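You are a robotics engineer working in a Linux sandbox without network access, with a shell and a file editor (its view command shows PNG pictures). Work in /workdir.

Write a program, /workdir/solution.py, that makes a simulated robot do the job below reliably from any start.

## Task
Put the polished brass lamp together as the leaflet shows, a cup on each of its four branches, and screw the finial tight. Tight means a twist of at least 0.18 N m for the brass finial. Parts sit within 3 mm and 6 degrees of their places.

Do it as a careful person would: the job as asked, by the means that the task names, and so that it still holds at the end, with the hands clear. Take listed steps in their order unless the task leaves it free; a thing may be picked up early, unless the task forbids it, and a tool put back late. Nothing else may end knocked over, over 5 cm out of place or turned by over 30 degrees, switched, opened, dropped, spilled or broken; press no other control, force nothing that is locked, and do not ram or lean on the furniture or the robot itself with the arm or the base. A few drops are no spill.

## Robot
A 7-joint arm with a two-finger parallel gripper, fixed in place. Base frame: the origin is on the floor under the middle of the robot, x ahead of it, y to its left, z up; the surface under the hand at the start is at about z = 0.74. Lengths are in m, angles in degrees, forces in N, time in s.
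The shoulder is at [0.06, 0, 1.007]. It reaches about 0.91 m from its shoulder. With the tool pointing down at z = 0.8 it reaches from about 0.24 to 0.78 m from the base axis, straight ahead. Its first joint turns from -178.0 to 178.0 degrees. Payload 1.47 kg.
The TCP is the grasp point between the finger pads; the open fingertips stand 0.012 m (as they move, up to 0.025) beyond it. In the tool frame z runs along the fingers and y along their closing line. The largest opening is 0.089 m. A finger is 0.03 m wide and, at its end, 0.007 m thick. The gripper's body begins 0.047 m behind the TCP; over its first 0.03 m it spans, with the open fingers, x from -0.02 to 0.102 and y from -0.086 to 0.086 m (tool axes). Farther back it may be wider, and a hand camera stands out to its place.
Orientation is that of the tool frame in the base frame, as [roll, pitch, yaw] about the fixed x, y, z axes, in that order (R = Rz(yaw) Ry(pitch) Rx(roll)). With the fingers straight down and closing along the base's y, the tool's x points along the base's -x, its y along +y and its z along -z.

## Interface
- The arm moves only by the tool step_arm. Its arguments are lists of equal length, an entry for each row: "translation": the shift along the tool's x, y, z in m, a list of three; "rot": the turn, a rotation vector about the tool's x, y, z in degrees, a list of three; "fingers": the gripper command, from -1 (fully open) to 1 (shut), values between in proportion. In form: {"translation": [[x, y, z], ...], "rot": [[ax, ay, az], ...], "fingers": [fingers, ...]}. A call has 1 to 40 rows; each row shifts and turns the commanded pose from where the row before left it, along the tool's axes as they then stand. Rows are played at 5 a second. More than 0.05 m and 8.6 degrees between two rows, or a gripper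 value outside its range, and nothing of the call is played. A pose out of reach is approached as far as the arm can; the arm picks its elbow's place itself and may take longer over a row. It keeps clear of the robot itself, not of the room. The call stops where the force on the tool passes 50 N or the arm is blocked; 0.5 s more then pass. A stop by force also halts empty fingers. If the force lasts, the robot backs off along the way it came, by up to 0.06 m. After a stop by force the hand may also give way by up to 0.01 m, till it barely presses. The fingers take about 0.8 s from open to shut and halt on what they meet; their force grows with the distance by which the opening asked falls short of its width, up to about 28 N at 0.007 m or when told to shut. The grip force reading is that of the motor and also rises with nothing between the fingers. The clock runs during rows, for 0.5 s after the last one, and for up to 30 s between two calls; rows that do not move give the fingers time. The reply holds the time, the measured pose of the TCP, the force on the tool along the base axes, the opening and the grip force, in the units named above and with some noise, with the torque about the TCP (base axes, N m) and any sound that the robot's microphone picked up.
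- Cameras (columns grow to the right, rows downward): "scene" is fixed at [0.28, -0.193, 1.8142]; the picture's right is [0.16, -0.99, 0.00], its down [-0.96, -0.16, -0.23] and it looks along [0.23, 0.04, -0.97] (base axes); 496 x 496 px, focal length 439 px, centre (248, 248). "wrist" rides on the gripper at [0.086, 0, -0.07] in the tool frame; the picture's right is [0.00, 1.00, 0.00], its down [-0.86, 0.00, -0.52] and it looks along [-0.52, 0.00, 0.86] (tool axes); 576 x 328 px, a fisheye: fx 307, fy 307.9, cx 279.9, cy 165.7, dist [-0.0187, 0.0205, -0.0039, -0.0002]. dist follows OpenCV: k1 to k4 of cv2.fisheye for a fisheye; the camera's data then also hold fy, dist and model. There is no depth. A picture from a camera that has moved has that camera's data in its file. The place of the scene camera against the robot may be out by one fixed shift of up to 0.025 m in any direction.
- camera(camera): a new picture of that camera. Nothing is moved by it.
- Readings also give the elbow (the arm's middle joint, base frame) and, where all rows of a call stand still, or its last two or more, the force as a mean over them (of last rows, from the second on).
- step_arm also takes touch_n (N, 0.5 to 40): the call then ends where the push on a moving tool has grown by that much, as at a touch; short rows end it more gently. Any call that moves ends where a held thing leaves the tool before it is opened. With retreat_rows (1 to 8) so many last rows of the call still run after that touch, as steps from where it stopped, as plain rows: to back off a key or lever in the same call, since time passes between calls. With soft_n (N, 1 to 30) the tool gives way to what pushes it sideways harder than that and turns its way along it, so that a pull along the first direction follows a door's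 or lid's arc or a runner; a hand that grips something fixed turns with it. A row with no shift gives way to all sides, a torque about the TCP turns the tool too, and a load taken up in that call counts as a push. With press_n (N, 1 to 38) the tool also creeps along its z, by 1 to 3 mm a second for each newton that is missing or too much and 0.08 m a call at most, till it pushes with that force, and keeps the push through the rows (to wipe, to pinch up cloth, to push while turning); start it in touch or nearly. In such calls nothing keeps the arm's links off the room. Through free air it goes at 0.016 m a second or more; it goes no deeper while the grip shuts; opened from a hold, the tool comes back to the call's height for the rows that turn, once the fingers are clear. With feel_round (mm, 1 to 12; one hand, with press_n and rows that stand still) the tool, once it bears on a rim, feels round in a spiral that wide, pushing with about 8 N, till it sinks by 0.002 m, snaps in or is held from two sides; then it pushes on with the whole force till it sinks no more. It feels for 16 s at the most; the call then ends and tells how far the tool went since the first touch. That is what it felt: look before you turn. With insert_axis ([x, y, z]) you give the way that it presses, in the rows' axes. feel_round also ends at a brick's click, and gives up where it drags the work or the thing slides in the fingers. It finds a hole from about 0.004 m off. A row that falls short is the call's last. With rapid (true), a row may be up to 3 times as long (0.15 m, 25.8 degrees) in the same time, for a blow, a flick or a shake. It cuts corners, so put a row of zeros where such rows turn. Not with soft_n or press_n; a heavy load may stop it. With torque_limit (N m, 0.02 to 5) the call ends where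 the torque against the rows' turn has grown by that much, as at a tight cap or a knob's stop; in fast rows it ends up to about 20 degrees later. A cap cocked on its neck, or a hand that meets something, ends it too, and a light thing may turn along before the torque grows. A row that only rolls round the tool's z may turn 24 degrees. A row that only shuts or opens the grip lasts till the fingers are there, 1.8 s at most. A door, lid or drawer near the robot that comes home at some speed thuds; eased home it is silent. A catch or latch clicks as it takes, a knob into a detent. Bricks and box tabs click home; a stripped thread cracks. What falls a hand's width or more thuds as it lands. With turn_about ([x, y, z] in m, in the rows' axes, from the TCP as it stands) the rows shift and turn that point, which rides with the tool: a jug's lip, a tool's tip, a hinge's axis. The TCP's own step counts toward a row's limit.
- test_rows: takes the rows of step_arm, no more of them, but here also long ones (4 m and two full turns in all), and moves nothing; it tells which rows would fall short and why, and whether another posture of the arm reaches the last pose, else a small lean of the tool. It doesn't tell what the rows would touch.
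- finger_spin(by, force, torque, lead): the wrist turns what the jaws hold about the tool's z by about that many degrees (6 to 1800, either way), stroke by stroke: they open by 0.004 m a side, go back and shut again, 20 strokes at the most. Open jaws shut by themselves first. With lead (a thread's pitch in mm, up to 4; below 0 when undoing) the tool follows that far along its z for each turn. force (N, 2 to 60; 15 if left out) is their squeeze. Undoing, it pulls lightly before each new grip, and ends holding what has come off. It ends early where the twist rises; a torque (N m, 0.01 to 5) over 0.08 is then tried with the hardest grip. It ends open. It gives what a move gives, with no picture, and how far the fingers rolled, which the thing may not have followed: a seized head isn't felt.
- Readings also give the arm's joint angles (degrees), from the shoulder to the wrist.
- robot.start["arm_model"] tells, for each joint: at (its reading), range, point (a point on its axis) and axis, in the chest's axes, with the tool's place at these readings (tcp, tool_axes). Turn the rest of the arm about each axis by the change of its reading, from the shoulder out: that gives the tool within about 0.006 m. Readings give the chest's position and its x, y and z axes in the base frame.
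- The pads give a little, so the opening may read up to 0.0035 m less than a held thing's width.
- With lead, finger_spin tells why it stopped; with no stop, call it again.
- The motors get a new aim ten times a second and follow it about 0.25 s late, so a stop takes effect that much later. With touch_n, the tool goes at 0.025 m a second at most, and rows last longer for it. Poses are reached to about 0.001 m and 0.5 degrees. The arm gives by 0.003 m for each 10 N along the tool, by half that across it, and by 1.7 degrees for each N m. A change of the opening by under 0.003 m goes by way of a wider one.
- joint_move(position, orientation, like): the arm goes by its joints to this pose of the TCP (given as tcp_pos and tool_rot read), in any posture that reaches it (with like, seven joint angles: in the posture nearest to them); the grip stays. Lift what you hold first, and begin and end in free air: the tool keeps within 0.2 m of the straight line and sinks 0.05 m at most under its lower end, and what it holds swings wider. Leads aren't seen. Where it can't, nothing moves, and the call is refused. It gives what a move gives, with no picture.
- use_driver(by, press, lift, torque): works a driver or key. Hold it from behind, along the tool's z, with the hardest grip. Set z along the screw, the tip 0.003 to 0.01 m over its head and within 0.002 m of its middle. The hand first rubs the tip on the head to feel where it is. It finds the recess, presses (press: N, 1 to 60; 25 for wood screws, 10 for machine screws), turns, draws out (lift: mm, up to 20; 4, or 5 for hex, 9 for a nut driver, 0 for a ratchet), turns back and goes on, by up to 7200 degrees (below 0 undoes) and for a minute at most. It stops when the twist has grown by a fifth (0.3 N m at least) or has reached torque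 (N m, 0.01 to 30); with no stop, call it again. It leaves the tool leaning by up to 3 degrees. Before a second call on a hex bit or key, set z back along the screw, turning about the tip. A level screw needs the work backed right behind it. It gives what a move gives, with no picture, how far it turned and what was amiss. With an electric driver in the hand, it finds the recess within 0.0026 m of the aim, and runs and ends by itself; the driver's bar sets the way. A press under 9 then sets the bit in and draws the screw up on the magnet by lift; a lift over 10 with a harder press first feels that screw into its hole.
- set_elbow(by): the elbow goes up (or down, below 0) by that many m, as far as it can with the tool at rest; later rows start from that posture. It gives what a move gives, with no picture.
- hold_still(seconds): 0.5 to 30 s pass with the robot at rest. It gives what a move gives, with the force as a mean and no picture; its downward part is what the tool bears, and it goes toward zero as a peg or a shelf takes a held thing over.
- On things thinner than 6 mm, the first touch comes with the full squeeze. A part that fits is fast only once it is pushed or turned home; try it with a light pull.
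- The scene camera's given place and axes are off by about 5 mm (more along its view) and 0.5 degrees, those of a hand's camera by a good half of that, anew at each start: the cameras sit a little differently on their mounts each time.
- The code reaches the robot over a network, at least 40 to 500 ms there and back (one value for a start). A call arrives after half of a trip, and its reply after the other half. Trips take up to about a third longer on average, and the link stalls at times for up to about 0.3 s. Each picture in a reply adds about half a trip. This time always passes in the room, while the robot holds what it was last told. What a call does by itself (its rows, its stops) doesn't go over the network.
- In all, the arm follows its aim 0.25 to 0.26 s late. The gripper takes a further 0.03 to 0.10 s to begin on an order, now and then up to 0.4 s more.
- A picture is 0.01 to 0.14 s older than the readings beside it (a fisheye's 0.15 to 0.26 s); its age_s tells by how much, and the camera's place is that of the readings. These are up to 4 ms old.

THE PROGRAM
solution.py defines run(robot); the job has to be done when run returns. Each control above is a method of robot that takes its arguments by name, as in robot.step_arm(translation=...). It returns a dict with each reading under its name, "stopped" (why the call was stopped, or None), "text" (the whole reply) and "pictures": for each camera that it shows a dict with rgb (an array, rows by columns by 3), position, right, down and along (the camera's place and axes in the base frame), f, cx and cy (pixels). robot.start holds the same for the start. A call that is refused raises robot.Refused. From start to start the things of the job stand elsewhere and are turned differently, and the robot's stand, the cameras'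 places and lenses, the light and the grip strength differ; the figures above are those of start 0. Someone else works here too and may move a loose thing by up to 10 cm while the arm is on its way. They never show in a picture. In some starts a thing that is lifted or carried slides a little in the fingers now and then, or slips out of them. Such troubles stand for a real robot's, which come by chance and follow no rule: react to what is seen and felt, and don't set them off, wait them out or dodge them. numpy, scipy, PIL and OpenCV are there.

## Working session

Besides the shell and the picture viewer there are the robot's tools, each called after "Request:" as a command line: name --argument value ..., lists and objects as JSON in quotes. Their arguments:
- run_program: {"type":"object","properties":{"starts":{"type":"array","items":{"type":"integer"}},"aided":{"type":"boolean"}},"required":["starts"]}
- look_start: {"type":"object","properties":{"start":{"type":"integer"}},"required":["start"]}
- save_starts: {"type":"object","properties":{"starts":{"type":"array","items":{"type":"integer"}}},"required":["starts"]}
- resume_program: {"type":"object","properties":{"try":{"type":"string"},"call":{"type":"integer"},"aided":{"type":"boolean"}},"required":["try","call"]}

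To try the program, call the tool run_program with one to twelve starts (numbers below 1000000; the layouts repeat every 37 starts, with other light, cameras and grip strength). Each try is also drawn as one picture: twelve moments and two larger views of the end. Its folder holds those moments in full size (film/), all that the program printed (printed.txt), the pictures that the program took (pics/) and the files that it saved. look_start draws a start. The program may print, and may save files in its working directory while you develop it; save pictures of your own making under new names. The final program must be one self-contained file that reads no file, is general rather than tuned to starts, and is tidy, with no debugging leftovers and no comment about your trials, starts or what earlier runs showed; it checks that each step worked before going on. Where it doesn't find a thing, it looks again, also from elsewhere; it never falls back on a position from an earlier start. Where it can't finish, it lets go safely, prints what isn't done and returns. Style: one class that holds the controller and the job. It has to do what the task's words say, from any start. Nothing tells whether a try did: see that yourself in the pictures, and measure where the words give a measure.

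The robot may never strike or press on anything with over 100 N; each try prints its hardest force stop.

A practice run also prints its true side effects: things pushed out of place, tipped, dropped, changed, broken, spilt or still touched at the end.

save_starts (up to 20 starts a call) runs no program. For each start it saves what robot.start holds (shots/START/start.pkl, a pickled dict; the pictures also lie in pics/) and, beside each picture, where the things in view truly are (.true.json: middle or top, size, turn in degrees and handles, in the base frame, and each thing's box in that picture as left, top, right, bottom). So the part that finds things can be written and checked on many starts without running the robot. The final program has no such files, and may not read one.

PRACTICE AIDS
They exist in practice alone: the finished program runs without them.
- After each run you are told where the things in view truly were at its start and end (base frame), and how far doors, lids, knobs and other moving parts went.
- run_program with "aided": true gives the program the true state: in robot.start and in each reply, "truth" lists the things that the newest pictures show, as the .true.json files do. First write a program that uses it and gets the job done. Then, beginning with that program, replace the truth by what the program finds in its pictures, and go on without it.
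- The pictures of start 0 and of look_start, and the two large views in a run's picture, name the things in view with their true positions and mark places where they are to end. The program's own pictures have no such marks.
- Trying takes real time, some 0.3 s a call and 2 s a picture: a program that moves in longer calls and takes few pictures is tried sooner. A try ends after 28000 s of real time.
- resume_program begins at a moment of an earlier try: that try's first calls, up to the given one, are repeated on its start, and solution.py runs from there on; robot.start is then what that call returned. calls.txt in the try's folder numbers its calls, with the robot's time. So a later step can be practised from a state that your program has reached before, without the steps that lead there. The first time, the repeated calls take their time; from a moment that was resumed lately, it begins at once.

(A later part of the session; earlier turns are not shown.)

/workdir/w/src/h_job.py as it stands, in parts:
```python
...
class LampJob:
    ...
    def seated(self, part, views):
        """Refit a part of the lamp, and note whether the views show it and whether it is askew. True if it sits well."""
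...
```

Request:
run_program --starts '[2,10,3,13,1,33]' --aided true

```text
start 2: the program ran to its end; ended at 1471 s after 645 calls; force stops 0; side effects: none; picture: runs/019_start2/film.png
truly, at the start (base frame, m): lamp foot middle [0.487, -0.227, 0.862], turned -86.0 degrees; vase stem middle [0.343, -0.098, 0.763], turned -77.0 degrees; brass collar middle [0.365, 0.166, 0.748], turned -121.0 degrees; large oil dish middle [0.404, 0.024, 0.753], turned -78.0 degrees; beaded stem middle [0.55, -0.015, 0.759], turned -75.0 degrees; branch ring middle [0.6, 0.065, 0.75], turned 104.0 degrees; slim stem middle [0.584, -0.07, 0.755], turned -155.0 degrees; small oil dish middle [0.327, -0.246, 0.75], turned 27.0 degrees; lamp branch middle [0.619, -0.512, 0.763], turned -155.0 degrees; oil cup middle [0.368, -0.382, 0.754], turned -112.0 degrees; lamp branch middle [0.391, -0.454, 0.763], turned -21.0 degrees; oil cup middle [0.489, -0.573, 0.754], turned -78.0 degrees; lamp branch middle [0.634, -0.226, 0.763], turned 83.0 degrees; oil cup middle [0.715, -0.547, 0.754], turned 43.0 degrees; lamp branch middle [0.536, -0.407, 0.76], turned -4.0 degrees; oil cup middle [0.283, -0.431, 0.754], turned 83.0 degrees
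truly, at the end (base frame, m): lamp foot middle [0.487, -0.227, 0.862], turned -86.0 degrees; large oil dish middle [0.487, -0.226, 0.849], turned -172.0 degrees; branch ring middle [0.486, -0.227, 0.91], turned -162.0 degrees; small oil dish middle [0.487, -0.226, 0.96], turned -52.0 degrees; lamp branch middle [0.428, -0.247, 0.926], turned -162.0 degrees; oil cup middle [0.517, -0.321, 0.936], turned -111.0 degrees; lamp branch middle [0.506, -0.286, 0.926], turned -72.0 degrees; oil cup middle [0.58, -0.196, 0.936], turned -41.0 degrees; lamp branch middle [0.467, -0.169, 0.926], turned 108.0 degrees; oil cup middle [0.455, -0.134, 0.936], turned 137.0 degrees; lamp branch middle [0.545, -0.208, 0.926], turned 18.0 degrees; oil cup middle [0.393, -0.259, 0.936], turned 115.0 degrees; brass finial middle [0.487, -0.227, 1.0], turned 62.0 degrees; branch stand middle [0.54, -0.4, 0.756], turned -90.0 degrees; leaflet middle [0.813, -0.129, 0.873], turned -101.0 degrees
 branch True q[41] off [ 0.3 -0.4  1.8] 0.2 | true lamp branch d[-1.5 -0.5  1.5] tilt 3 
   1470.4 #149 track branch+0 [ 467.4 -233.1  921.5] ln3.0 hd-161 q0.38 len728 | true lamp branch d[-0.6  0.1  1.3] tilt 3 
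   1470.4 #149 track branch+0 [ 467.7 -233.3  922.1] ln2.9 hd-161 q0.37 len670 | true lamp branch d[-0.3  0.2  2. ] tilt 3 
   1470.4 #149 seated branch True q[37] off [-0.7  0.1  1.5] 0.6 | true lamp branch d[-0.6  0.1  1.3] tilt 3 
   1470.4 #149 track branch+0 [ 491.  -245.7  920.9] ln3.3 hd-71 q0.39 len742 | true lamp branch d[-1.4  0.3  0.5] tilt 3 
   1470.4 #149 track branch+0 [ 490.8 -245.4  921.7] ln3.5 hd-71 q0.40 len746 | true lamp branch d[-1.5  0.6  1.2] tilt 3 
   1470.4 #149 seated branch True q[39] off [-0.6 -0.5  1.7] 0.7 | true lamp branch d[-1.5  0.6  1.2] tilt 3 
   1470.4 #149 track branch+0 [ 479.7 -209.3  920.2] ln2.2 hd109 q0.38 len652 | true lamp branch d[-1.  -0.5  0.6] tilt 3 
   1470.4 #149 track branch+0 [ 479.9 -209.8  920.8] ln2.3 hd109 q0.38 len662 | true lamp branch d[-0.8 -0.9  1.2] tilt 3 
   1470.4 #149 seated branch True q[37] off [0.  0.5 0.2] 1.0 | true lamp branch d[-1.  -0.5  0.6] tilt 3 
   1470.4 #149 track finial+0 [ 486.1 -226.7  970.5] ln0.3 hd30 q0.32 len992 | true small oil dish d[-1.  -0.8 40.5] tilt 0 
   1470.4 #149 track finial+0 [ 486.3 -226.7  972.7] ln0.0 hd30 q0.27 len1006 | true small oil dish d[-0.7 -0.7 42.7] tilt 0 
   1470.4 #149 seated finial True q[26] off [-0.3 -0.4  0.4] 0.3 | true small oil dish d[-1.  -0.8 40.5] tilt 0 
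   1470.4 #149 track cup+0 [ 577.2 -196.9  922.4] ln4.5 hd34 q0.59 len1146 | true oil cup d[-1.7 -0.6  0.8] tilt 3 
   1470.4 #149 seated cup True q[59] off [-0.3  0.3 -1.1] 1.3 | true oil cup d[-1.7 -0.6  0.8] tilt 3 
   1470.4 #149 track cup+0 [ 516.1 -319.7  922.5] ln4.1 hd4 q0.64 len1140 | true oil cup d[-0.6  0.3  1. ] tilt 3 
   1470.4 #149 seated cup True q[64] off [ 0.1 -0.4 -0.5] 0.7 | true oil cup d[-0.6  0.3  1. ] tilt 3 
   1470.4 #149 track cup+0 [ 454.  -135.1  922.4] ln3.4 hd94 q0.60 len1132 | true oil cup d[-1.1 -0.2  0.8] tilt 3 
   1470.4 #149 seated cup True q[59] off [-0.3  0.4 -0.9] 1.2 | true oil cup d[-1.1 -0.2  0.8] tilt 3 
   1470.4 #149 track cup+0 [ 393.  -258.5  922.6] ln3.8 hd34 q0.66 len1142 | true oil cup d[-0.9  0.2  1.1] tilt 3 
   1470.4 #149 seated cup True q[65] off [-0.6  0.  -0.8] 0.8 | true oil cup d[-0.9  0.2  1.1] tilt 3 
The lamp is assembled.
time 1470.4 cpu 456 
.
.
.
.
.
.
.
.
.
.
.
.
.
.
.
.
.
.
.
.
.
.
.
.
.
.
.
.
.
.

start 10: the program ran to its end; ended at 4338 s after 2045 calls; force stops 0; side effects: none; picture: runs/019_start10/film.png
truly, at the start (base frame, m): lamp foot middle [0.472, 0.515, 0.862], turned 40.0 degrees; vase stem middle [0.092, 0.596, 0.763], turned 23.0 degrees; brass collar middle [0.15, 0.646, 0.748], turned -133.0 degrees; large oil dish middle [0.268, 0.572, 0.753], turned 121.0 degrees; beaded stem middle [0.125, 0.508, 0.759], turned -22.0 degrees; branch ring middle [0.332, 0.703, 0.75], turned -91.0 degrees; slim stem middle [0.218, 0.382, 0.755], turned -179.0 degrees; small oil dish middle [0.324, 0.43, 0.75], turned -44.0 degrees; lamp branch middle [0.403, 0.189, 0.763], turned -152.0 degrees; oil cup middle [0.68, 0.216, 0.754], turned -76.0 degrees; lamp branch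 middle [0.526, 0.397, 0.748], turned -154.0 degrees; oil cup middle [0.46, 0.264, 0.754], turned 122.0 degrees; lamp branch middle [0.787, 0.217, 0.763], turned 21.0 degrees; oil cup middle [0.719, 0.111, 0.754], turned 138.0 degrees; lamp branch middle [0.751, 0.34, 0.748], turned -112.0 degrees; oil cup middle [0.622, 0.064, 0.754], turned 98.0 degrees
truly, at the end (base frame, m): lamp foot middle [0.473, 0.515, 0.862], turned 40.0 degrees; vase stem middle [0.473, 0.514, 0.797], turned 112.0 degrees; brass collar middle [0.473, 0.515, 0.828], turned -53.0 degrees; large oil dish middle [0.472, 0.514, 0.849], turned -72.0 degrees; branch ring middle [0.472, 0.515, 0.91], turned 175.0 degrees; small oil dish middle [0.472, 0.514, 0.96], turned 7.0 degrees; lamp branch middle [0.467, 0.454, 0.926], turned -95.0 degrees; oil cup middle [0.374, 0.523, 0.936], turned -52.0 degrees; lamp branch middle [0.477, 0.576, 0.926], turned 85.0 degrees; oil cup middle [0.261, 0.38, 0.754], turned -60.0 degrees; lamp branch middle [0.411, 0.52, 0.926], turned 175.0 degrees; oil cup middle [0.464, 0.417, 0.936], turned 163.0 degrees; lamp branch middle [0.533, 0.51, 0.926], turned -5.0 degrees; oil cup middle [0.569, 0.506, 0.936], turned 108.0 degrees; brass finial middle [0.473, 0.515, 1.0], turned 51.0 degrees; branch stand middle [0.602, 0.324, 0.756], turned -50.0 degrees
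ht cup [339.7 320.6 740. ] ln0.0 hd-30 q[66] | true oil cup d[-0.3  0.6  0.5] tilt 0 
      4260.3 play 3 touch_n=5.0 [341.9 317.5 779.9] F [-0.3 -0.1  0.4] T [-0.01, 0.0, 0.03] w 0.0586 
   4260.3 #386 sight cup [340.2 320.4 740. ] ln0.0 hd-30 q[48] | true oil cup d[0.2 0.4 0.5] tilt 0 
      4264.7 play 1 touch_n=5.0 [342.5 318.8 775.7] F [0.2 0.4 0.3] T [0.02, 0.01, -0.04] w 0.0586 
   4270.7 #387 find_in_hand [1.7 0.6 6.8] pitch 19.8 roll -0.1 w0.043 q59>59 | true oil cup d[ 0.1 -0.   1.5] tilt 0 
   4270.7 PLACE table [260. 380. 740.] ln0.0 hd180 None cost 0.24 [ 62.77   0.43  -0.2  -19.3   -4.39 -77.37]
   4281.2 #388 find_in_hand [ 1.4 -0.3  6.3] pitch 19.5 roll 0.2 w0.043 q60>60 | true oil cup d[0.5 0.3 2.3] tilt 0 
      4286.5 play 1 touch_n=3.0 [255.5 380.3 781.8] F [ 0.3  0.7 -0.2] T [-0.02, -0.02, 0.01] w 0.043 
      4287.8 play 3 touch_n=3.0 [256.4 380.8 775.7] F [-0.3 -0.2 -0.1] T [0.01, -0.02, -0.04] w 0.043 
      4288.9 play 3 touch_n=3.0 [256.3 380.8 775.7] F [ 0.5 -0.4 -0.1] T [0.0, 0.01, -0.01] w 0.043 row 2: the force on the tool changed 
   4288.9 #388 lower above 1.7 F [ 0.5 -0.4 -0.1] 
== 4291.3 PICK cup [259.7 380.1 740. ] ln0.0 hd180 grip 46 pitch 20 cost 2.16 [61.91  0.43 -0.23 19.99 -0.67 88.09]
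   4303.8 #389 sight cup [259.7 380.2 740. ] ln0.0 hd180 q[64] | true oil cup d[0.7 0.2 0.5] tilt 0 
      4307.7 play 4 touch_n=5.0 [263.5 378.2 780.6] F [0.  0.5 0.3] T [-0.01, -0.02, 0.0] w 0.0588 
   4307.7 #390 sight cup [259.8 380.  740. ] ln0.0 hd180 q[48] | true oil cup d[0.8 0.1 0.5] tilt 0 
      4312.0 play 1 touch_n=5.0 [261.9 378.5 775.7] F [ 0.2 -0.1 -0.7] T [-0.03, 0.01, -0.03] w 0.0588 
   4318.1 #391 find_in_hand [0.4 0.6 6.2] pitch 19.6 roll -0.2 w0.0449 q51>52 | true oil cup d[ 0.1 -0.1  1.4] tilt 0 
   4318.1 PLACE table [260. 380. 740.] ln0.0 hd180 None cost 0.24 [61.92  0.43 -0.2  19.57 -0.42 88.16]
   4327.9 #392 find_in_hand [0.9 0.1 6. ] pitch 19.3 roll -0.1 w0.0449 q59>59 | true oil cup d[0.5 0.7 2. ] tilt 0 
      4332.5 play 1 touch_n=3.0 [262.2 378.3 782.4] F [-0.1 -0.3 -1.3] T [0.05, -0.01, -0.01] w 0.0449 
      4333.8 play 3 touch_n=3.0 [263.3 378.8 776.8] F [ 0.3  0.  -0.9] T [0.01, -0.04, 0.03] w 0.0449 
      4335.1 play 3 touch_n=3.0 [263.3 378.9 776. ] F [ 0.1 -0.2  0.3] T [0.03, -0.01, 0.04] w 0.0449 row 3: the force on the tool changed 
   4335.1 #392 lower above 2.1 F [ 0.1 -0.2  0.3] 
Not done: cup not on the lamp
time 4337.5 cpu 875 
.
.
.
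.
.
.
.
.
.
.
.
.
.
.
.
.
.
.
.
.
.
.
.
.
.
.
.
.
.
.

start 3: the program ran to its end; ended at 2334 s after 986 calls; force stops 0; side effects: none; picture: runs/019_start3/film.png
truly, at the start (base frame, m): lamp foot middle [0.53, 0.0, 0.862], turned -90.0 degrees; vase stem middle [0.322, 0.101, 0.763], turned -42.0 degrees; brass collar middle [0.486, 0.443, 0.748], turned 178.0 degrees; large oil dish middle [0.434, 0.263, 0.753], turned 138.0 degrees; beaded stem middle [0.399, 0.467, 0.759], turned 55.0 degrees; branch ring middle [0.592, 0.297, 0.75], turned 161.0 degrees; slim stem middle [0.619, 0.143, 0.755], turned 178.0 degrees; small oil dish middle [0.374, -0.013, 0.75], turned 146.0 degrees; lamp branch middle [0.576, -0.333, 0.763], turned -87.0 degrees; oil cup middle [0.654, 0.016, 0.754], turned 103.0 degrees; lamp branch middle [0.399, -0.122, 0.748], turned 67.0 degrees; oil cup middle [0.372, -0.268, 0.754], turned -87.0 degrees; lamp branch middle [0.541, -0.205, 0.78], turned -89.0 degrees; oil cup middle [0.33, -0.143, 0.754], turned -76.0 degrees; lamp branch middle [0.652, -0.287, 0.763], turned 8.0 degrees; oil cup middle [0.421, -0.343, 0.754], turned -151.0 degrees
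truly, at the end (base frame, m): lamp foot middle [0.53, 0.0, 0.862], turned -90.0 degrees; vase stem middle [0.531, 0.001, 0.797], turned -127.0 degrees; large oil dish middle [0.53, -0.001, 0.849], turned -172.0 degrees; beaded stem middle [0.53, -0.001, 0.881], turned 51.0 degrees; branch ring middle [0.53, 0.0, 0.91], turned 49.0 degrees; slim stem middle [0.53, 0.0, 0.935], turned -67.0 degrees; small oil dish middle [0.531, 0.0, 0.96], turned -157.0 degrees; lamp branch middle [0.57, 0.046, 0.926], turned 49.0 degrees; oil cup middle [0.466, -0.075, 0.936], turned 18.0 degrees; lamp branch middle [0.577, -0.04, 0.926], turned -41.0 degrees; oil cup middle [0.594, 0.074, 0.936], turned -41.0 degrees; lamp branch middle [0.49, -0.046, 0.926], turned -131.0 degrees; oil cup middle [0.605, -0.064, 0.936], turned -56.0 degrees; lamp branch middle [0.484, 0.04, 0.926], turned 139.0 degrees; oil cup middle [0.456, 0.065, 0.936], turned 82.0 degrees; brass finial middle [0.53, 0.0, 1.0], turned 114.0 degrees
 0.3 1.9] tilt 3 
   2333.4 #275 seated branch True q[39] off [ 0.5 -0.3  2.4] 0.5 | true lamp branch d[0.2 0.3 1.9] tilt 3 
   2333.4 #275 track branch+0 [517.6 -13.9 921.6] ln3.0 hd-131 q0.39 len730 | true lamp branch d[-0.1  0.2  1.5] tilt 3 
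   2333.4 #275 track branch+0 [517.8 -13.7 922.5] ln3.4 hd-131 q0.38 len720 | true lamp branch d[0.1 0.3 2.1] tilt 3 
   2333.4 #275 seated branch True q[37] off [-0.4 -0.5  1.6] 0.1 | true lamp branch d[-0.1  0.2  1.5] tilt 3 
   2333.4 #275 track branch+0 [515.8  12.9 919.9] ln1.6 hd139 q0.39 len706 | true lamp branch d[-0.   0.4  0.9] tilt 3 
   2333.4 #275 track branch+0 [516.   12.7 920.5] ln1.8 hd139 q0.39 len714 | true lamp branch d[0.2 0.3 1.2] tilt 3 
   2333.4 #275 seated branch True q[38] off [-0.3  0.2 -0.1] 1.4 | true lamp branch d[-0.   0.4  0.9] tilt 3 
   2333.4 #275 track branch+0 [544.6 -12.1 921.6] ln3.4 hd-41 q0.40 len722 | true lamp branch d[-0.5  0.2  1.1] tilt 4 
   2333.4 #275 track branch+0 [544.3 -11.9 922.5] ln3.8 hd-41 q0.39 len728 | true lamp branch d[-0.7  0.3  1.7] tilt 4 
   2333.4 #275 seated branch True q[39] off [ 0.5 -0.5  1.6] 0.5 | true lamp branch d[-0.5  0.2  1.1] tilt 4 
   2333.4 #275 track finial+0 [530.    0.3 971.1] ln0.3 hd75 q0.36 len1000 | true small oil dish d[-0.8  0.3 41.1] tilt 0 
   2333.4 #275 track finial+0 [530.1   0.1 972.4] ln0.5 hd75 q0.33 len998 | true small oil dish d[-1.   0.4 42.4] tilt 0 
   2333.4 #275 seated finial True q[32] off [ 0.1 -0.1  1. ] 0.3 | true small oil dish d[-0.8  0.3 41.1] tilt 0 
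   2333.4 #275 track cup+0 [456.9  64.3 922.6] ln3.1 hd-27 q0.55 len1154 | true oil cup d[ 0.4 -0.2  1.1] tilt 3 
   2333.4 #275 seated cup True q[54] off [ 0.1  0.3 -1.2] 1.6 | true oil cup d[ 0.4 -0.2  1.1] tilt 3 
   2333.4 #275 track cup+0 [593.   73.7 922.8] ln3.9 hd49 q0.64 len1140 | true oil cup d[-0.2  0.3  1.3] tilt 3 
   2333.4 #275 seated cup True q[64] off [-0.6  0.2 -0.8] 0.8 | true oil cup d[-0.2  0.3  1.3] tilt 3 
   2333.4 #275 track cup+0 [466.3 -73.3 923.1] ln3.7 hd-86 q0.69 len1130 | true oil cup d[-0.2  0.9  1.6] tilt 3 
   2333.4 #275 seated cup True q[69] off [-0.1 -0.4 -0.5] 0.8 | true oil cup d[-0.2  0.9  1.6] tilt 3 
   2333.4 #275 track cup+0 [603.5 -63.4 922.9] ln3.9 hd19 q0.58 len1146 | true oil cup d[-0.6  0.1  1.4] tilt 4 
   2333.4 #275 seated cup True q[57] off [-0.1 -0.   0. ] 0.5 | true oil cup d[-0.6  0.1  1.4] tilt 4 
The lamp is assembled.
time 2333.4 cpu 856 
.
.
.
.
.
.
.
.
.
.
.
.
.
.
.
.
.
.
.
.
.
.
.
.
.
.
.
.
.
.

start 13: the program ran to its end; ended at 1662 s after 714 calls; force stops 0; side effects: none; picture: runs/019_start13/film.png
truly, at the start (base frame, m): lamp foot middle [0.483, -0.001, 0.862], turned -91.0 degrees; vase stem middle [0.373, 0.182, 0.763], turned -6.0 degrees; brass collar middle [0.309, 0.373, 0.748], turned -106.0 degrees; large oil dish middle [0.496, 0.169, 0.753], turned 89.0 degrees; beaded stem middle [0.309, 0.236, 0.759], turned 104.0 degrees; branch ring middle [0.572, 0.348, 0.75], turned 113.0 degrees; slim stem middle [0.39, 0.405, 0.755], turned -134.0 degrees; small oil dish middle [0.328, -0.045, 0.75], turned 61.0 degrees; lamp branch middle [0.612, -0.011, 0.763], turned 103.0 degrees; oil cup middle [0.504, -0.335, 0.754], turned -43.0 degrees; lamp branch middle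 [0.433, -0.44, 0.763], turned -13.0 degrees; oil cup middle [0.261, -0.364, 0.754], turned 23.0 degrees; lamp branch middle [0.462, -0.184, 0.778], turned -82.0 degrees; oil cup middle [0.237, -0.156, 0.754], turned 48.0 degrees; lamp branch middle [0.411, -0.136, 0.77], turned 87.0 degrees; oil cup middle [0.409, -0.331, 0.754], turned -93.0 degrees
truly, at the end (base frame, m): lamp foot middle [0.483, -0.001, 0.862], turned -91.0 degrees; large oil dish middle [0.483, 0.0, 0.849], turned 8.0 degrees; branch ring middle [0.483, -0.002, 0.91], turned 142.0 degrees; small oil dish middle [0.484, -0.001, 0.96], turned 111.0 degrees; lamp branch middle [0.521, 0.046, 0.926], turned 52.0 degrees; oil cup middle [0.561, -0.062, 0.936], turned -22.0 degrees; lamp branch middle [0.531, -0.039, 0.926], turned -38.0 degrees; oil cup middle [0.543, 0.076, 0.936], turned 90.0 degrees; lamp branch middle [0.434, 0.036, 0.926], turned 142.0 degrees; oil cup middle [0.423, -0.08, 0.936], turned 100.0 degrees; lamp branch middle [0.445, -0.051, 0.926], turned -128.0 degrees; oil cup middle [0.406, 0.058, 0.936], turned -39.0 degrees; brass finial middle [0.483, -0.001, 1.0], turned -2.0 degrees; leaflet middle [0.761, -0.062, 0.873], turned -95.0 degrees; branch stand middle [0.49, -0.2, 0.756], turned -90.0 degrees
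.8  1.1] tilt 3 
   1661.3 #171 seated branch True q[45] off [ 0.1 -0.3  1.8] 0.7 | true lamp branch d[-0.3 -0.8  1.1] tilt 3 
   1661.3 #171 track branch+0 [467.3   9.3 920. ] ln1.8 hd142 q0.41 len698 | true lamp branch d[ 0.  -0.9  0.7] tilt 3 
   1661.3 #171 track branch+0 [467.7   9.1 920.8] ln1.9 hd142 q0.42 len700 | true lamp branch d[ 0.3 -1.2  1.4] tilt 3 
   1661.3 #171 seated branch True q[42] off [-0.2  0.1  0.8] 1.2 | true lamp branch d[ 0.3 -1.2  1.4] tilt 3 
   1661.3 #171 track branch+0 [494.5  12.2 921. ] ln3.0 hd53 q0.44 len712 | true lamp branch d[-1.  -0.2  0.9] tilt 3 
   1661.3 #171 track branch+0 [494.1  12.2 921.8] ln3.3 hd52 q0.42 len708 | true lamp branch d[-1.1 -0.3  1.5] tilt 3 
   1661.3 #171 seated branch True q[41] off [ 0.6 -0.1  1.1] 0.5 | true lamp branch d[-1.  -0.2  0.9] tilt 3 
   1661.3 #171 track branch+0 [470.6 -17.4 921.3] ln3.4 hd-128 q0.44 len738 | true lamp branch d[-0.2  0.1  0.9] tilt 3 
   1661.3 #171 track branch+0 [470.8 -17.3 922.1] ln3.8 hd-128 q0.43 len748 | true lamp branch d[0.  0.2 1.4] tilt 3 
   1661.3 #171 seated branch True q[42] off [-0.6 -0.5  1.3] 0.5 | true lamp branch d[-0.2  0.1  0.9] tilt 3 
   1661.3 #171 track finial+0 [482.7  -1.7 970.8] ln0.2 hd30 q0.37 len982 | true small oil dish d[-1.4 -0.7 40.8] tilt 0 
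   1661.3 #171 track finial+0 [482.8  -1.8 972. ] ln0.3 hd30 q0.34 len990 | true small oil dish d[-1.3 -0.6 42. ] tilt 0 
   1661.3 #171 seated finial True q[33] off [-0.2 -0.2  0.7] 0.2 | true small oil dish d[-1.4 -0.7 40.8] tilt 0 
   1661.3 #171 track cup+0 [559.2 -62.1 922.2] ln3.9 hd23 q0.57 len1136 | true oil cup d[-0.9 -0.6  0.7] tilt 3 
   1661.3 #171 seated cup True q[56] off [ 0.2 -0.4 -0.6] 0.4 | true oil cup d[-0.9 -0.6  0.7] tilt 3 
   1661.3 #171 track cup+0 [405.8  57.  922.1] ln3.4 hd50 q0.56 len1142 | true oil cup d[-0.8 -0.3  0.6] tilt 3 
   1661.3 #171 seated cup True q[56] off [-0.1  0.3 -2.1] 1.6 | true oil cup d[-0.8 -0.3  0.6] tilt 3 
   1661.3 #171 track cup+0 [541.3  74.3 922.2] ln3.8 hd68 q0.69 len1136 | true oil cup d[-1.  -1.   0.6] tilt 3 
   1661.3 #171 seated cup True q[69] off [-0.5 -0.  -0.8] 0.8 | true oil cup d[-1.  -1.   0.6] tilt 3 
   1661.3 #171 track cup+0 [423.  -79.7 922.5] ln3.8 hd52 q0.73 len1122 | true oil cup d[-0.4 -0.5  1. ] tilt 3 
   1661.3 #171 seated cup True q[72] off [ 0.1 -0.4 -0.2] 0.4 | true oil cup d[-0.4 -0.5  1. ] tilt 3 
The lamp is assembled.
time 1661.3 cpu 506 
.
.
.
.
.
.
.
.
.
.
.
.
.
.
.
.
.
.
.
.
.
.
.
.
.
.
.
.
.
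.

start 1: the program ran to its end; ended at 2433 s after 947 calls; force stops 0; side effects: none; picture: runs/019_start1/film.png
truly, at the start (base frame, m): lamp foot middle [0.458, -0.054, 0.862], turned -89.0 degrees; vase stem middle [0.56, 0.099, 0.763], turned 55.0 degrees; brass collar middle [0.355, 0.309, 0.748], turned -85.0 degrees; large oil dish middle [0.394, 0.17, 0.753], turned -19.0 degrees; beaded stem middle [0.435, 0.296, 0.759], turned 12.0 degrees; branch ring middle [0.68, 0.229, 0.75], turned 163.0 degrees; slim stem middle [0.264, 0.326, 0.755], turned -116.0 degrees; small oil dish middle [0.306, -0.09, 0.75], turned 23.0 degrees; lamp branch middle [0.605, -0.069, 0.763], turned -115.0 degrees; oil cup middle [0.627, -0.389, 0.754], turned 102.0 degrees; lamp branch middle [0.384, -0.181, 0.763], turned -11.0 degrees; oil cup middle [0.274, -0.303, 0.754], turned -29.0 degrees; lamp branch middle [0.631, -0.282, 0.763], turned 94.0 degrees; oil cup middle [0.354, -0.376, 0.754], turned 177.0 degrees; lamp branch middle [0.485, -0.345, 0.749], turned 13.0 degrees; oil cup middle [0.287, -0.224, 0.754], turned -5.0 degrees
truly, at the end (base frame, m): lamp foot middle [0.458, -0.055, 0.862], turned -89.0 degrees; large oil dish middle [0.458, -0.055, 0.849], turned -22.0 degrees; branch ring middle [0.458, -0.054, 0.91], turned -155.0 degrees; small oil dish middle [0.459, -0.054, 0.96], turned -51.0 degrees; lamp branch middle [0.484, -0.11, 0.926], turned -65.0 degrees; oil cup middle [0.498, -0.143, 0.936], turned 115.0 degrees; lamp branch middle [0.433, 0.002, 0.926], turned 115.0 degrees; oil cup middle [0.547, -0.013, 0.936], turned 25.0 degrees; lamp branch middle [0.403, -0.08, 0.926], turned -155.0 degrees; oil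 cup middle [0.369, -0.096, 0.936], turned -156.0 degrees; lamp branch middle [0.514, -0.028, 0.926], turned 25.0 degrees; brass finial middle [0.458, -0.055, 1.0], turned -67.0 degrees; leaflet middle [0.784, -0.111, 0.873], turned -89.0 degrees; branch stand middle [0.475, -0.259, 0.756], turned -91.0 degrees
86 seated branch True q[36] off [-0.  -0.3  0.9] 0.8 | true lamp branch d[-0.3  0.3  0.2] tilt 3 
   2398.2 #286 track branch+0 [450.3 -36.8 920.3] ln2.7 hd114 q0.40 len760 | true lamp branch d[-0.1 -0.4  0.4] tilt 3 
   2398.2 #286 track branch+0 [450.5 -37.2 921.1] ln2.8 hd115 q0.40 len752 | true lamp branch d[ 0.1 -0.7  1.1] tilt 3 
   2398.2 #286 seated branch True q[39] off [-0.1  0.6  0.3] 0.8 | true lamp branch d[-0.1 -0.4  0.4] tilt 3 
   2398.2 #286 track branch+0 [441.3 -61.9 920.5] ln3.3 hd-155 q0.35 len762 | true lamp branch d[-0.1  0.5  0.1] tilt 3 
   2398.2 #286 track branch+0 [441.5 -62.  920.8] ln2.8 hd-156 q0.35 len768 | true lamp branch d[0.1 0.6 0.8] tilt 3 
   2398.2 #286 seated branch True q[35] off [0.  0.  0.5] 0.3 | true lamp branch d[-0.1  0.5  0.1] tilt 3 
   2398.2 #286 track branch+0 [475.6 -46.3 921.1] ln3.9 hd25 q0.40 len740 | true lamp branch d[-0.  -0.3  0.4] tilt 3 
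   2398.2 #286 track branch+0 [475.2 -46.2 922.2] ln3.8 hd24 q0.37 len746 | true lamp branch d[-0.3 -0.6  1.4] tilt 3 
   2398.2 #286 seated branch True q[37] off [0.7 0.2 1.2] 1.0 | true lamp branch d[-0.  -0.3  0.4] tilt 3 
   2398.2 #286 track finial+0 [458.5 -54.5 970.5] ln0.3 hd45 q0.36 len1040 | true small oil dish d[-0.4 -0.3 40.5] tilt 0 
   2398.2 #286 track finial+0 [458.9 -54.6 971.7] ln0.7 hd45 q0.32 len1044 | true small oil dish d[-0.3 -0.3 41.7] tilt 0 
   2398.2 #286 seated finial True q[31] off [-0.3 -0.4  0.5] 0.3 | true small oil dish d[-0.4 -0.3 40.5] tilt 0 
   2398.2 #286 track cup+0 [546.  -12.8 921.6] ln4.5 hd25 q0.60 len1148 | true oil cup d[0.1 0.5 0.1] tilt 3 
   2398.2 #286 seated cup True q[60] off [-0.4  0.4 -0.3] 1.1 | true oil cup d[0.1 0.5 0.1] tilt 3 
   2398.2 #286 track cup+0 [ 498.2 -141.9  922.1] ln3.8 hd-65 q0.65 len1154 | true oil cup d[0.5 0.1 0.6] tilt 3 
   2398.2 #286 seated cup True q[65] off [-0.6  0.2  0.3] 0.4 | true oil cup d[0.5 0.1 0.6] tilt 3 
   2398.2 #286 track cup+0 [369.7 -94.8 922.1] ln3.1 hd-155 q0.66 len1144 | true oil cup d[0.  0.8 0.6] tilt 3 
   2398.2 #286 seated cup True q[66] off [-0.6 -0.3  0. ] 0.3 | true oil cup d[0.  0.8 0.6] tilt 3 
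   2398.2 #286 track cup+0 [417.9  34.3 922.2] ln2.0 hd115 q0.08 len1148 | true oil cup d[-129.6   47.4    0.6] tilt 3 
   2398.2 #286 seated cup False q[8] off [0. 0. 0.] 0.0 | true oil cup d[-129.1   48.     1.2] tilt 3 
Trouble: no cup is to be seen
Not done: cup not on the lamp
time 2433.1 cpu 1054 
.
.
.
.
.
.
.
.
.
.
.
.
.
.
.
.
.
.
.
.
.
.
.
.
.
.
.
.
.
.

start 33: the program ran to its end; ended at 1850 s after 797 calls; force stops 0; side effects: none; picture: runs/019_start33/film.png
truly, at the start (base frame, m): lamp foot middle [0.515, 0.032, 0.862], turned -94.0 degrees; vase stem middle [0.361, 0.151, 0.763], turned -78.0 degrees; brass collar middle [0.318, 0.34, 0.748], turned -72.0 degrees; large oil dish middle [0.496, 0.253, 0.753], turned -133.0 degrees; beaded stem middle [0.361, 0.438, 0.759], turned 91.0 degrees; branch ring middle [0.56, 0.416, 0.75], turned -107.0 degrees; slim stem middle [0.291, 0.139, 0.755], turned 97.0 degrees; small oil dish middle [0.346, 0.039, 0.75], turned -15.0 degrees; lamp branch middle [0.382, -0.229, 0.763], turned 30.0 degrees; oil cup middle [0.35, -0.13, 0.754], turned 158.0 degrees; lamp branch middle [0.397, -0.402, 0.763], turned -5.0 degrees; oil cup middle [0.78, -0.227, 0.754], turned 9.0 degrees; lamp branch middle [0.654, -0.166, 0.754], turned -174.0 degrees; oil cup middle [0.51, -0.375, 0.754], turned -173.0 degrees; lamp branch middle [0.46, -0.106, 0.763], turned -143.0 degrees; oil cup middle [0.327, -0.325, 0.754], turned 140.0 degrees
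truly, at the end (base frame, m): lamp foot middle [0.514, 0.032, 0.862], turned -94.0 degrees; large oil dish middle [0.514, 0.032, 0.849], turned 139.0 degrees; branch ring middle [0.514, 0.033, 0.91], turned 131.0 degrees; small oil dish middle [0.515, 0.032, 0.96], turned -68.0 degrees; lamp branch middle [0.554, -0.013, 0.926], turned -49.0 degrees; oil cup middle [0.588, 0.099, 0.936], turned -159.0 degrees; lamp branch middle [0.474, 0.08, 0.926], turned 131.0 degrees; oil cup middle [0.44, -0.031, 0.936], turned -108.0 degrees; lamp branch middle [0.561, 0.074, 0.926], turned 41.0 degrees; oil cup middle [0.451, 0.107, 0.936], turned -41.0 degrees; lamp branch middle [0.468, -0.007, 0.926], turned -139.0 degrees; oil cup middle [0.578, -0.041, 0.936], turned -178.0 degrees; brass finial middle [0.514, 0.032, 1.0], turned -60.0 degrees; branch stand middle [0.558, -0.182, 0.756], turned -92.0 degrees; leaflet middle [0.838, 0.055, 0.873], turned -95.0 degrees
amp branch d[-0.2 -0.2  1.5] tilt 3 
   1849.9 #207 seated branch True q[47] off [0.7 0.7 1.5] 0.9 | true lamp branch d[-0.1  0.   1. ] tilt 3 
   1849.9 #207 track branch+0 [502.4  47.9 920.8] ln2.7 hd131 q0.43 len752 | true lamp branch d[ 0.8 -0.2  0.9] tilt 3 
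   1849.9 #207 track branch+0 [502.6  47.7 921.4] ln3.1 hd131 q0.42 len760 | true lamp branch d[ 0.9 -0.3  1.2] tilt 3 
   1849.9 #207 seated branch True q[42] off [-0.1  0.7  0.9] 0.4 | true lamp branch d[ 0.8 -0.2  0.9] tilt 3 
   1849.9 #207 track branch+0 [500.3  21.2 920.9] ln3.6 hd-139 q0.45 len732 | true lamp branch d[0.4 0.4 0.4] tilt 3 
   1849.9 #207 track branch+0 [500.4  21.1 921.3] ln3.5 hd-139 q0.45 len736 | true lamp branch d[0.5 0.4 0.9] tilt 3 
   1849.9 #207 seated branch True q[45] off [-0.4  0.2  0.9] 0.7 | true lamp branch d[0.4 0.4 0.4] tilt 3 
   1849.9 #207 track branch+0 [527.1  18.7 921.2] ln3.2 hd-49 q0.48 len706 | true lamp branch d[ 1.  -0.1  0.9] tilt 3 
   1849.9 #207 track branch+0 [527.   18.9 921.7] ln3.4 hd-49 q0.47 len704 | true lamp branch d[0.9 0.1 1.3] tilt 3 
   1849.9 #207 seated branch True q[47] off [ 0.4 -0.4  1.2] 0.4 | true lamp branch d[ 1.  -0.1  0.9] tilt 3 
   1849.9 #207 track finial+0 [514.8  32.2 970.7] ln0.1 hd30 q0.39 len1004 | true small oil dish d[-0.2  0.2 40.7] tilt 0 
   1849.9 #207 track finial+0 [515.  32. 972.] ln0.5 hd30 q0.35 len1010 | true small oil dish d[-0.2  0.2 42. ] tilt 0 
   1849.9 #207 seated finial True q[35] off [0.2 0.1 0.7] 0.1 | true small oil dish d[-0.2  0.2 40.7] tilt 0 
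   1849.9 #207 track cup+0 [587.9  98.1 922.5] ln4.0 hd-109 q0.72 len1114 | true oil cup d[ 0.7 -0.4  1. ] tilt 3 
   1849.9 #207 seated cup True q[72] off [ 0.1  0.3 -0.1] 0.8 | true oil cup d[ 0.7 -0.4  1. ] tilt 3 
   1849.9 #207 track cup+0 [451.5 106.8 922.3] ln3.4 hd-139 q0.60 len1140 | true oil cup d[0.  0.5 0.8] tilt 3 
   1849.9 #207 seated cup True q[59] off [ 0.2 -0.2 -0.9] 0.6 | true oil cup d[0.  0.5 0.8] tilt 3 
   1849.9 #207 track cup+0 [441.3 -30.6 922.1] ln3.6 hd-49 q0.73 len1154 | true oil cup d[ 0.6 -0.2  0.6] tilt 3 
   1849.9 #207 seated cup True q[73] off [-0.2 -0.4 -0. ] 0.3 | true oil cup d[ 0.6 -0.2  0.6] tilt 3 
   1849.9 #207 track cup+0 [578.2 -39.7 922.4] ln3.4 hd-48 q0.69 len1152 | true oil cup d[0.7 0.5 0.9] tilt 3 
   1849.9 #207 seated cup True q[68] off [-0.4  0.3 -0.4] 0.5 | true oil cup d[0.7 0.5 0.9] tilt 3 
The lamp is assembled.
time 1849.9 cpu 626 
.
.
.
.
.
.
.
.
.
.
.
.
.
.
.
.
.
.
.
.
.
.
.
.
.
.
.
.
.
.
```

```bash
cd /workdir; cat > w/ev.sh <<'E'
#!/bin/bash
# ev.sh RUN  : main events
grep "Trouble\|Not done\|assembled\|seated.*False\|heard\|PLACE table\|feel_round\|tighten\|sag\|$2zzzz" runs/$1/printed.txt | sed 's/  */ /g' | cut -c1-${3:-150}
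E
chmod +x w/ev.sh; for s in 2 3 13 33; do echo "--- $s"; w/ev.sh 019_start$s; done
```

```text
--- 2
 123.5 PLACE table [520. 60. 740.] ln0.0 hd120 None cost 2.10 [ 6.78 0.46 -0.2 38.95 -15.31 68.17]
 358.5 play 3 press_n=4.0 feel_round=3.0 [ 487.6 -224.7 953.3] F [ 0. -0.7 -5.2] T [0.0, -0.04, 0.0] w 0.0242 
 sag 0.016 [-31. 40. -46. 48. 64. 98. 97.]
 705.7 play 3 press_n=4.0 feel_round=3.0 [ 499. -265.2 953. ] F [ 0.8 -0.6 0.9] T [0.01, -0.01, 0.01] w 0.0069 row 3: it sank and bears again, or is
 772.1 PLACE table [380. 77.6 759.4] ln4.2 hd90 None cost 0.76 [17.12 0.33 -0.19 19.31 -5.89 72.77]
 1032.4 #116 seated finial False q[32] off [-0.1 -0.3 8.2] 0.3 | true small oil dish d[-1. -0.8 48.2] tilt 0 
 1251.2 #121 tighten True False 
The lamp is assembled.
--- 3
 127.8 PLACE table [420. 140. 740.] ln0.0 hd0 None cost 1.67 [21.3 0.39 -0.2 0.1 -0.29 8.84]
 381.6 #47 seated beaded stem False q[15] off [0. 0. 0.] 0.0 | true vase stem d[-1.2 -1.1 84. ] tilt 0 
Trouble: no beaded stem is to be seen
 488.8 #67 seated beaded stem False q[15] off [0. 0. 0.] 0.0 | true vase stem d[-1.3 -1.1 84. ] tilt 0 
Trouble: no beaded stem is to be seen
 719.5 PLACE table [391.9 341.8 745.9] ln90.7 hd-90 None cost 0.63 [ 37.48 0.44 -0.21 -3.09 2.25 141.99]
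 798.1 play 3 press_n=4.0 feel_round=3.0 [577.3 -59.2 939.9] F [-0.3 -0.3 0.5] T [0.04, 0.07, -0.01] w 0.0711 row 3: it sank and bears again, or is
 1000.0 play 3 press_n=4.0 feel_round=3.0 [556.6 30. 954.2] F [-1.1 0.6 0.4] T [-0.04, 0.04, -0.01] w 0.0065 row 3: it sank and bears again, or is
 1097.6 play 3 press_n=4.0 feel_round=3.0 [501.7 -32.3 953.5] F [ 0.4 -1.5 0.7] T [0.0, -0.05, 0.01] w 0.0068 row 3: it sank and bears again, or is
Trouble: the finial has slipped out of the fingers
Trouble: the lamp is not where it was seen
 1406.0 PLACE table [593.7 286.5 753.6] ln86.0 hd-94 cost -1.00 [25.63 0.59 -0.18 2.11 -1.71 60.95]
Trouble: the lamp is not where it was seen
 1579.2 PLACE table [370.1 300. 753.6] ln86.0 hd0 None cost 0.66 [ 41.34 0.45 -0.21 0.59 0.76 138.61]
 1747.7 play 3 press_n=4.0 feel_round=3.0 [ 527.1 -10.4 1007.8] F [1.1 1.1 1.4] T [0.01, -0.04, -0.07] w 0.0316 row 3: it sank and bears again, or is
 1769.8 #224 seated finial False q[37] off [-0.2 -0.3 8.4] 0.0 | true small oil dish d[-1. 0.3 48.4] tilt 0 
 1985.1 #229 tighten True False 
Trouble: the cup has slipped out of the fingers
 sag 0.025 [ 21. -40. -30. 119. -19. 97. 25.]
 sag 0.022 [ 21. -40. -30. 118. -19. 98. 25.]
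The lamp is assembled.
--- 13
 115.7 PLACE table [363.3 278.8 759.4] ln4.2 hd30 None cost 0.93 [ 41.96 0.44 -0.19 -0.71 -1.29 -12.11]
 491.1 play 3 press_n=4.0 feel_round=3.0 [515.2 -28.5 953.8] F [-2.4 2.3 2.7] T [0.11, 0.2, 0.02] w 0.0066 
 684.5 play 3 press_n=4.0 feel_round=3.0 [509. 29.4 953.7] F [-1. 2.3 3.7] T [-0.02, 0.07, 0.0] w 0.0068 
 783.8 play 3 press_n=4.0 feel_round=3.0 [462.4 -27.3 967.2] F [0.3 1.2 0. ] T [0.1, -0.04, 0.01] w 0.0067 row 3: it sank and bears again, or is
 821.5 play 3 press_n=4.0 feel_round=3.0 [456.6 -31.5 973.5] F [-0.7 -2.4 3.2] T [-0.05, -0.05, -0.04] w 0.0071 
 856.6 play 3 press_n=4.0 feel_round=3.0 [460.3 -34.1 973.3] F [0.9 0.7 3.2] T [0.1, -0.05, -0.01] w 0.0071 
Trouble: the branch does not go on
 859.8 PLACE table [476.7 221.2 759.4] ln4.2 hd-150 None cost 0.18 [27.94 0.45 -0.19 -1.37 14.14 2.36]
 1219.5 #138 seated finial False q[34] off [ 0.1 -0.2 8.2] 0.3 | true small oil dish d[-1.5 -0.7 48.3] tilt 0 
 1437.1 #143 tighten True False 
 1560.1 play 3 press_n=4.0 feel_round=3.0 [405.5 60.2 957.7] F [-5.8 3.2 3. ] T [0.07, 0.14, 0.03] w 0.0431 
The lamp is assembled.
--- 33
Trouble: the large dish has slipped out of the fingers
 644.9 play 3 press_n=4.0 feel_round=3.0 [481.2 3.9 953.5] F [-7. -3.7 6.3] T [-0.08, 0.21, 0.02] w 0.0066 
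 810.4 PLACE table [340. 320. 740.] ln0.0 hd-60 None cost 0.24 [ 49.26 0.42 -0.2 -19.01 -3.54 -78.95]
Trouble: there is no way to take the branch
 943.0 PLACE table [443.3 258.8 759.4] ln4.2 hd30 None cost 0.50 [33.81 0.49 -0.19 0.27 1.21 -3.55]
 1305.7 #156 seated finial False q[41] off [-0.1 -0. 7.4] 0.2 | true small oil dish d[-0.2 0.3 47.5] tilt 0 
 1523.5 #161 tighten True False 
 heard thud, thud 1573.7
Trouble: the cup has slipped out of the fingers
 sag 0.023 [ 26. -38. -31. 118. -19. 96. 28.]
 sag 0.022 [ 26. -38. -32. 118. -19. 96. 28.]
The lamp is assembled.
```

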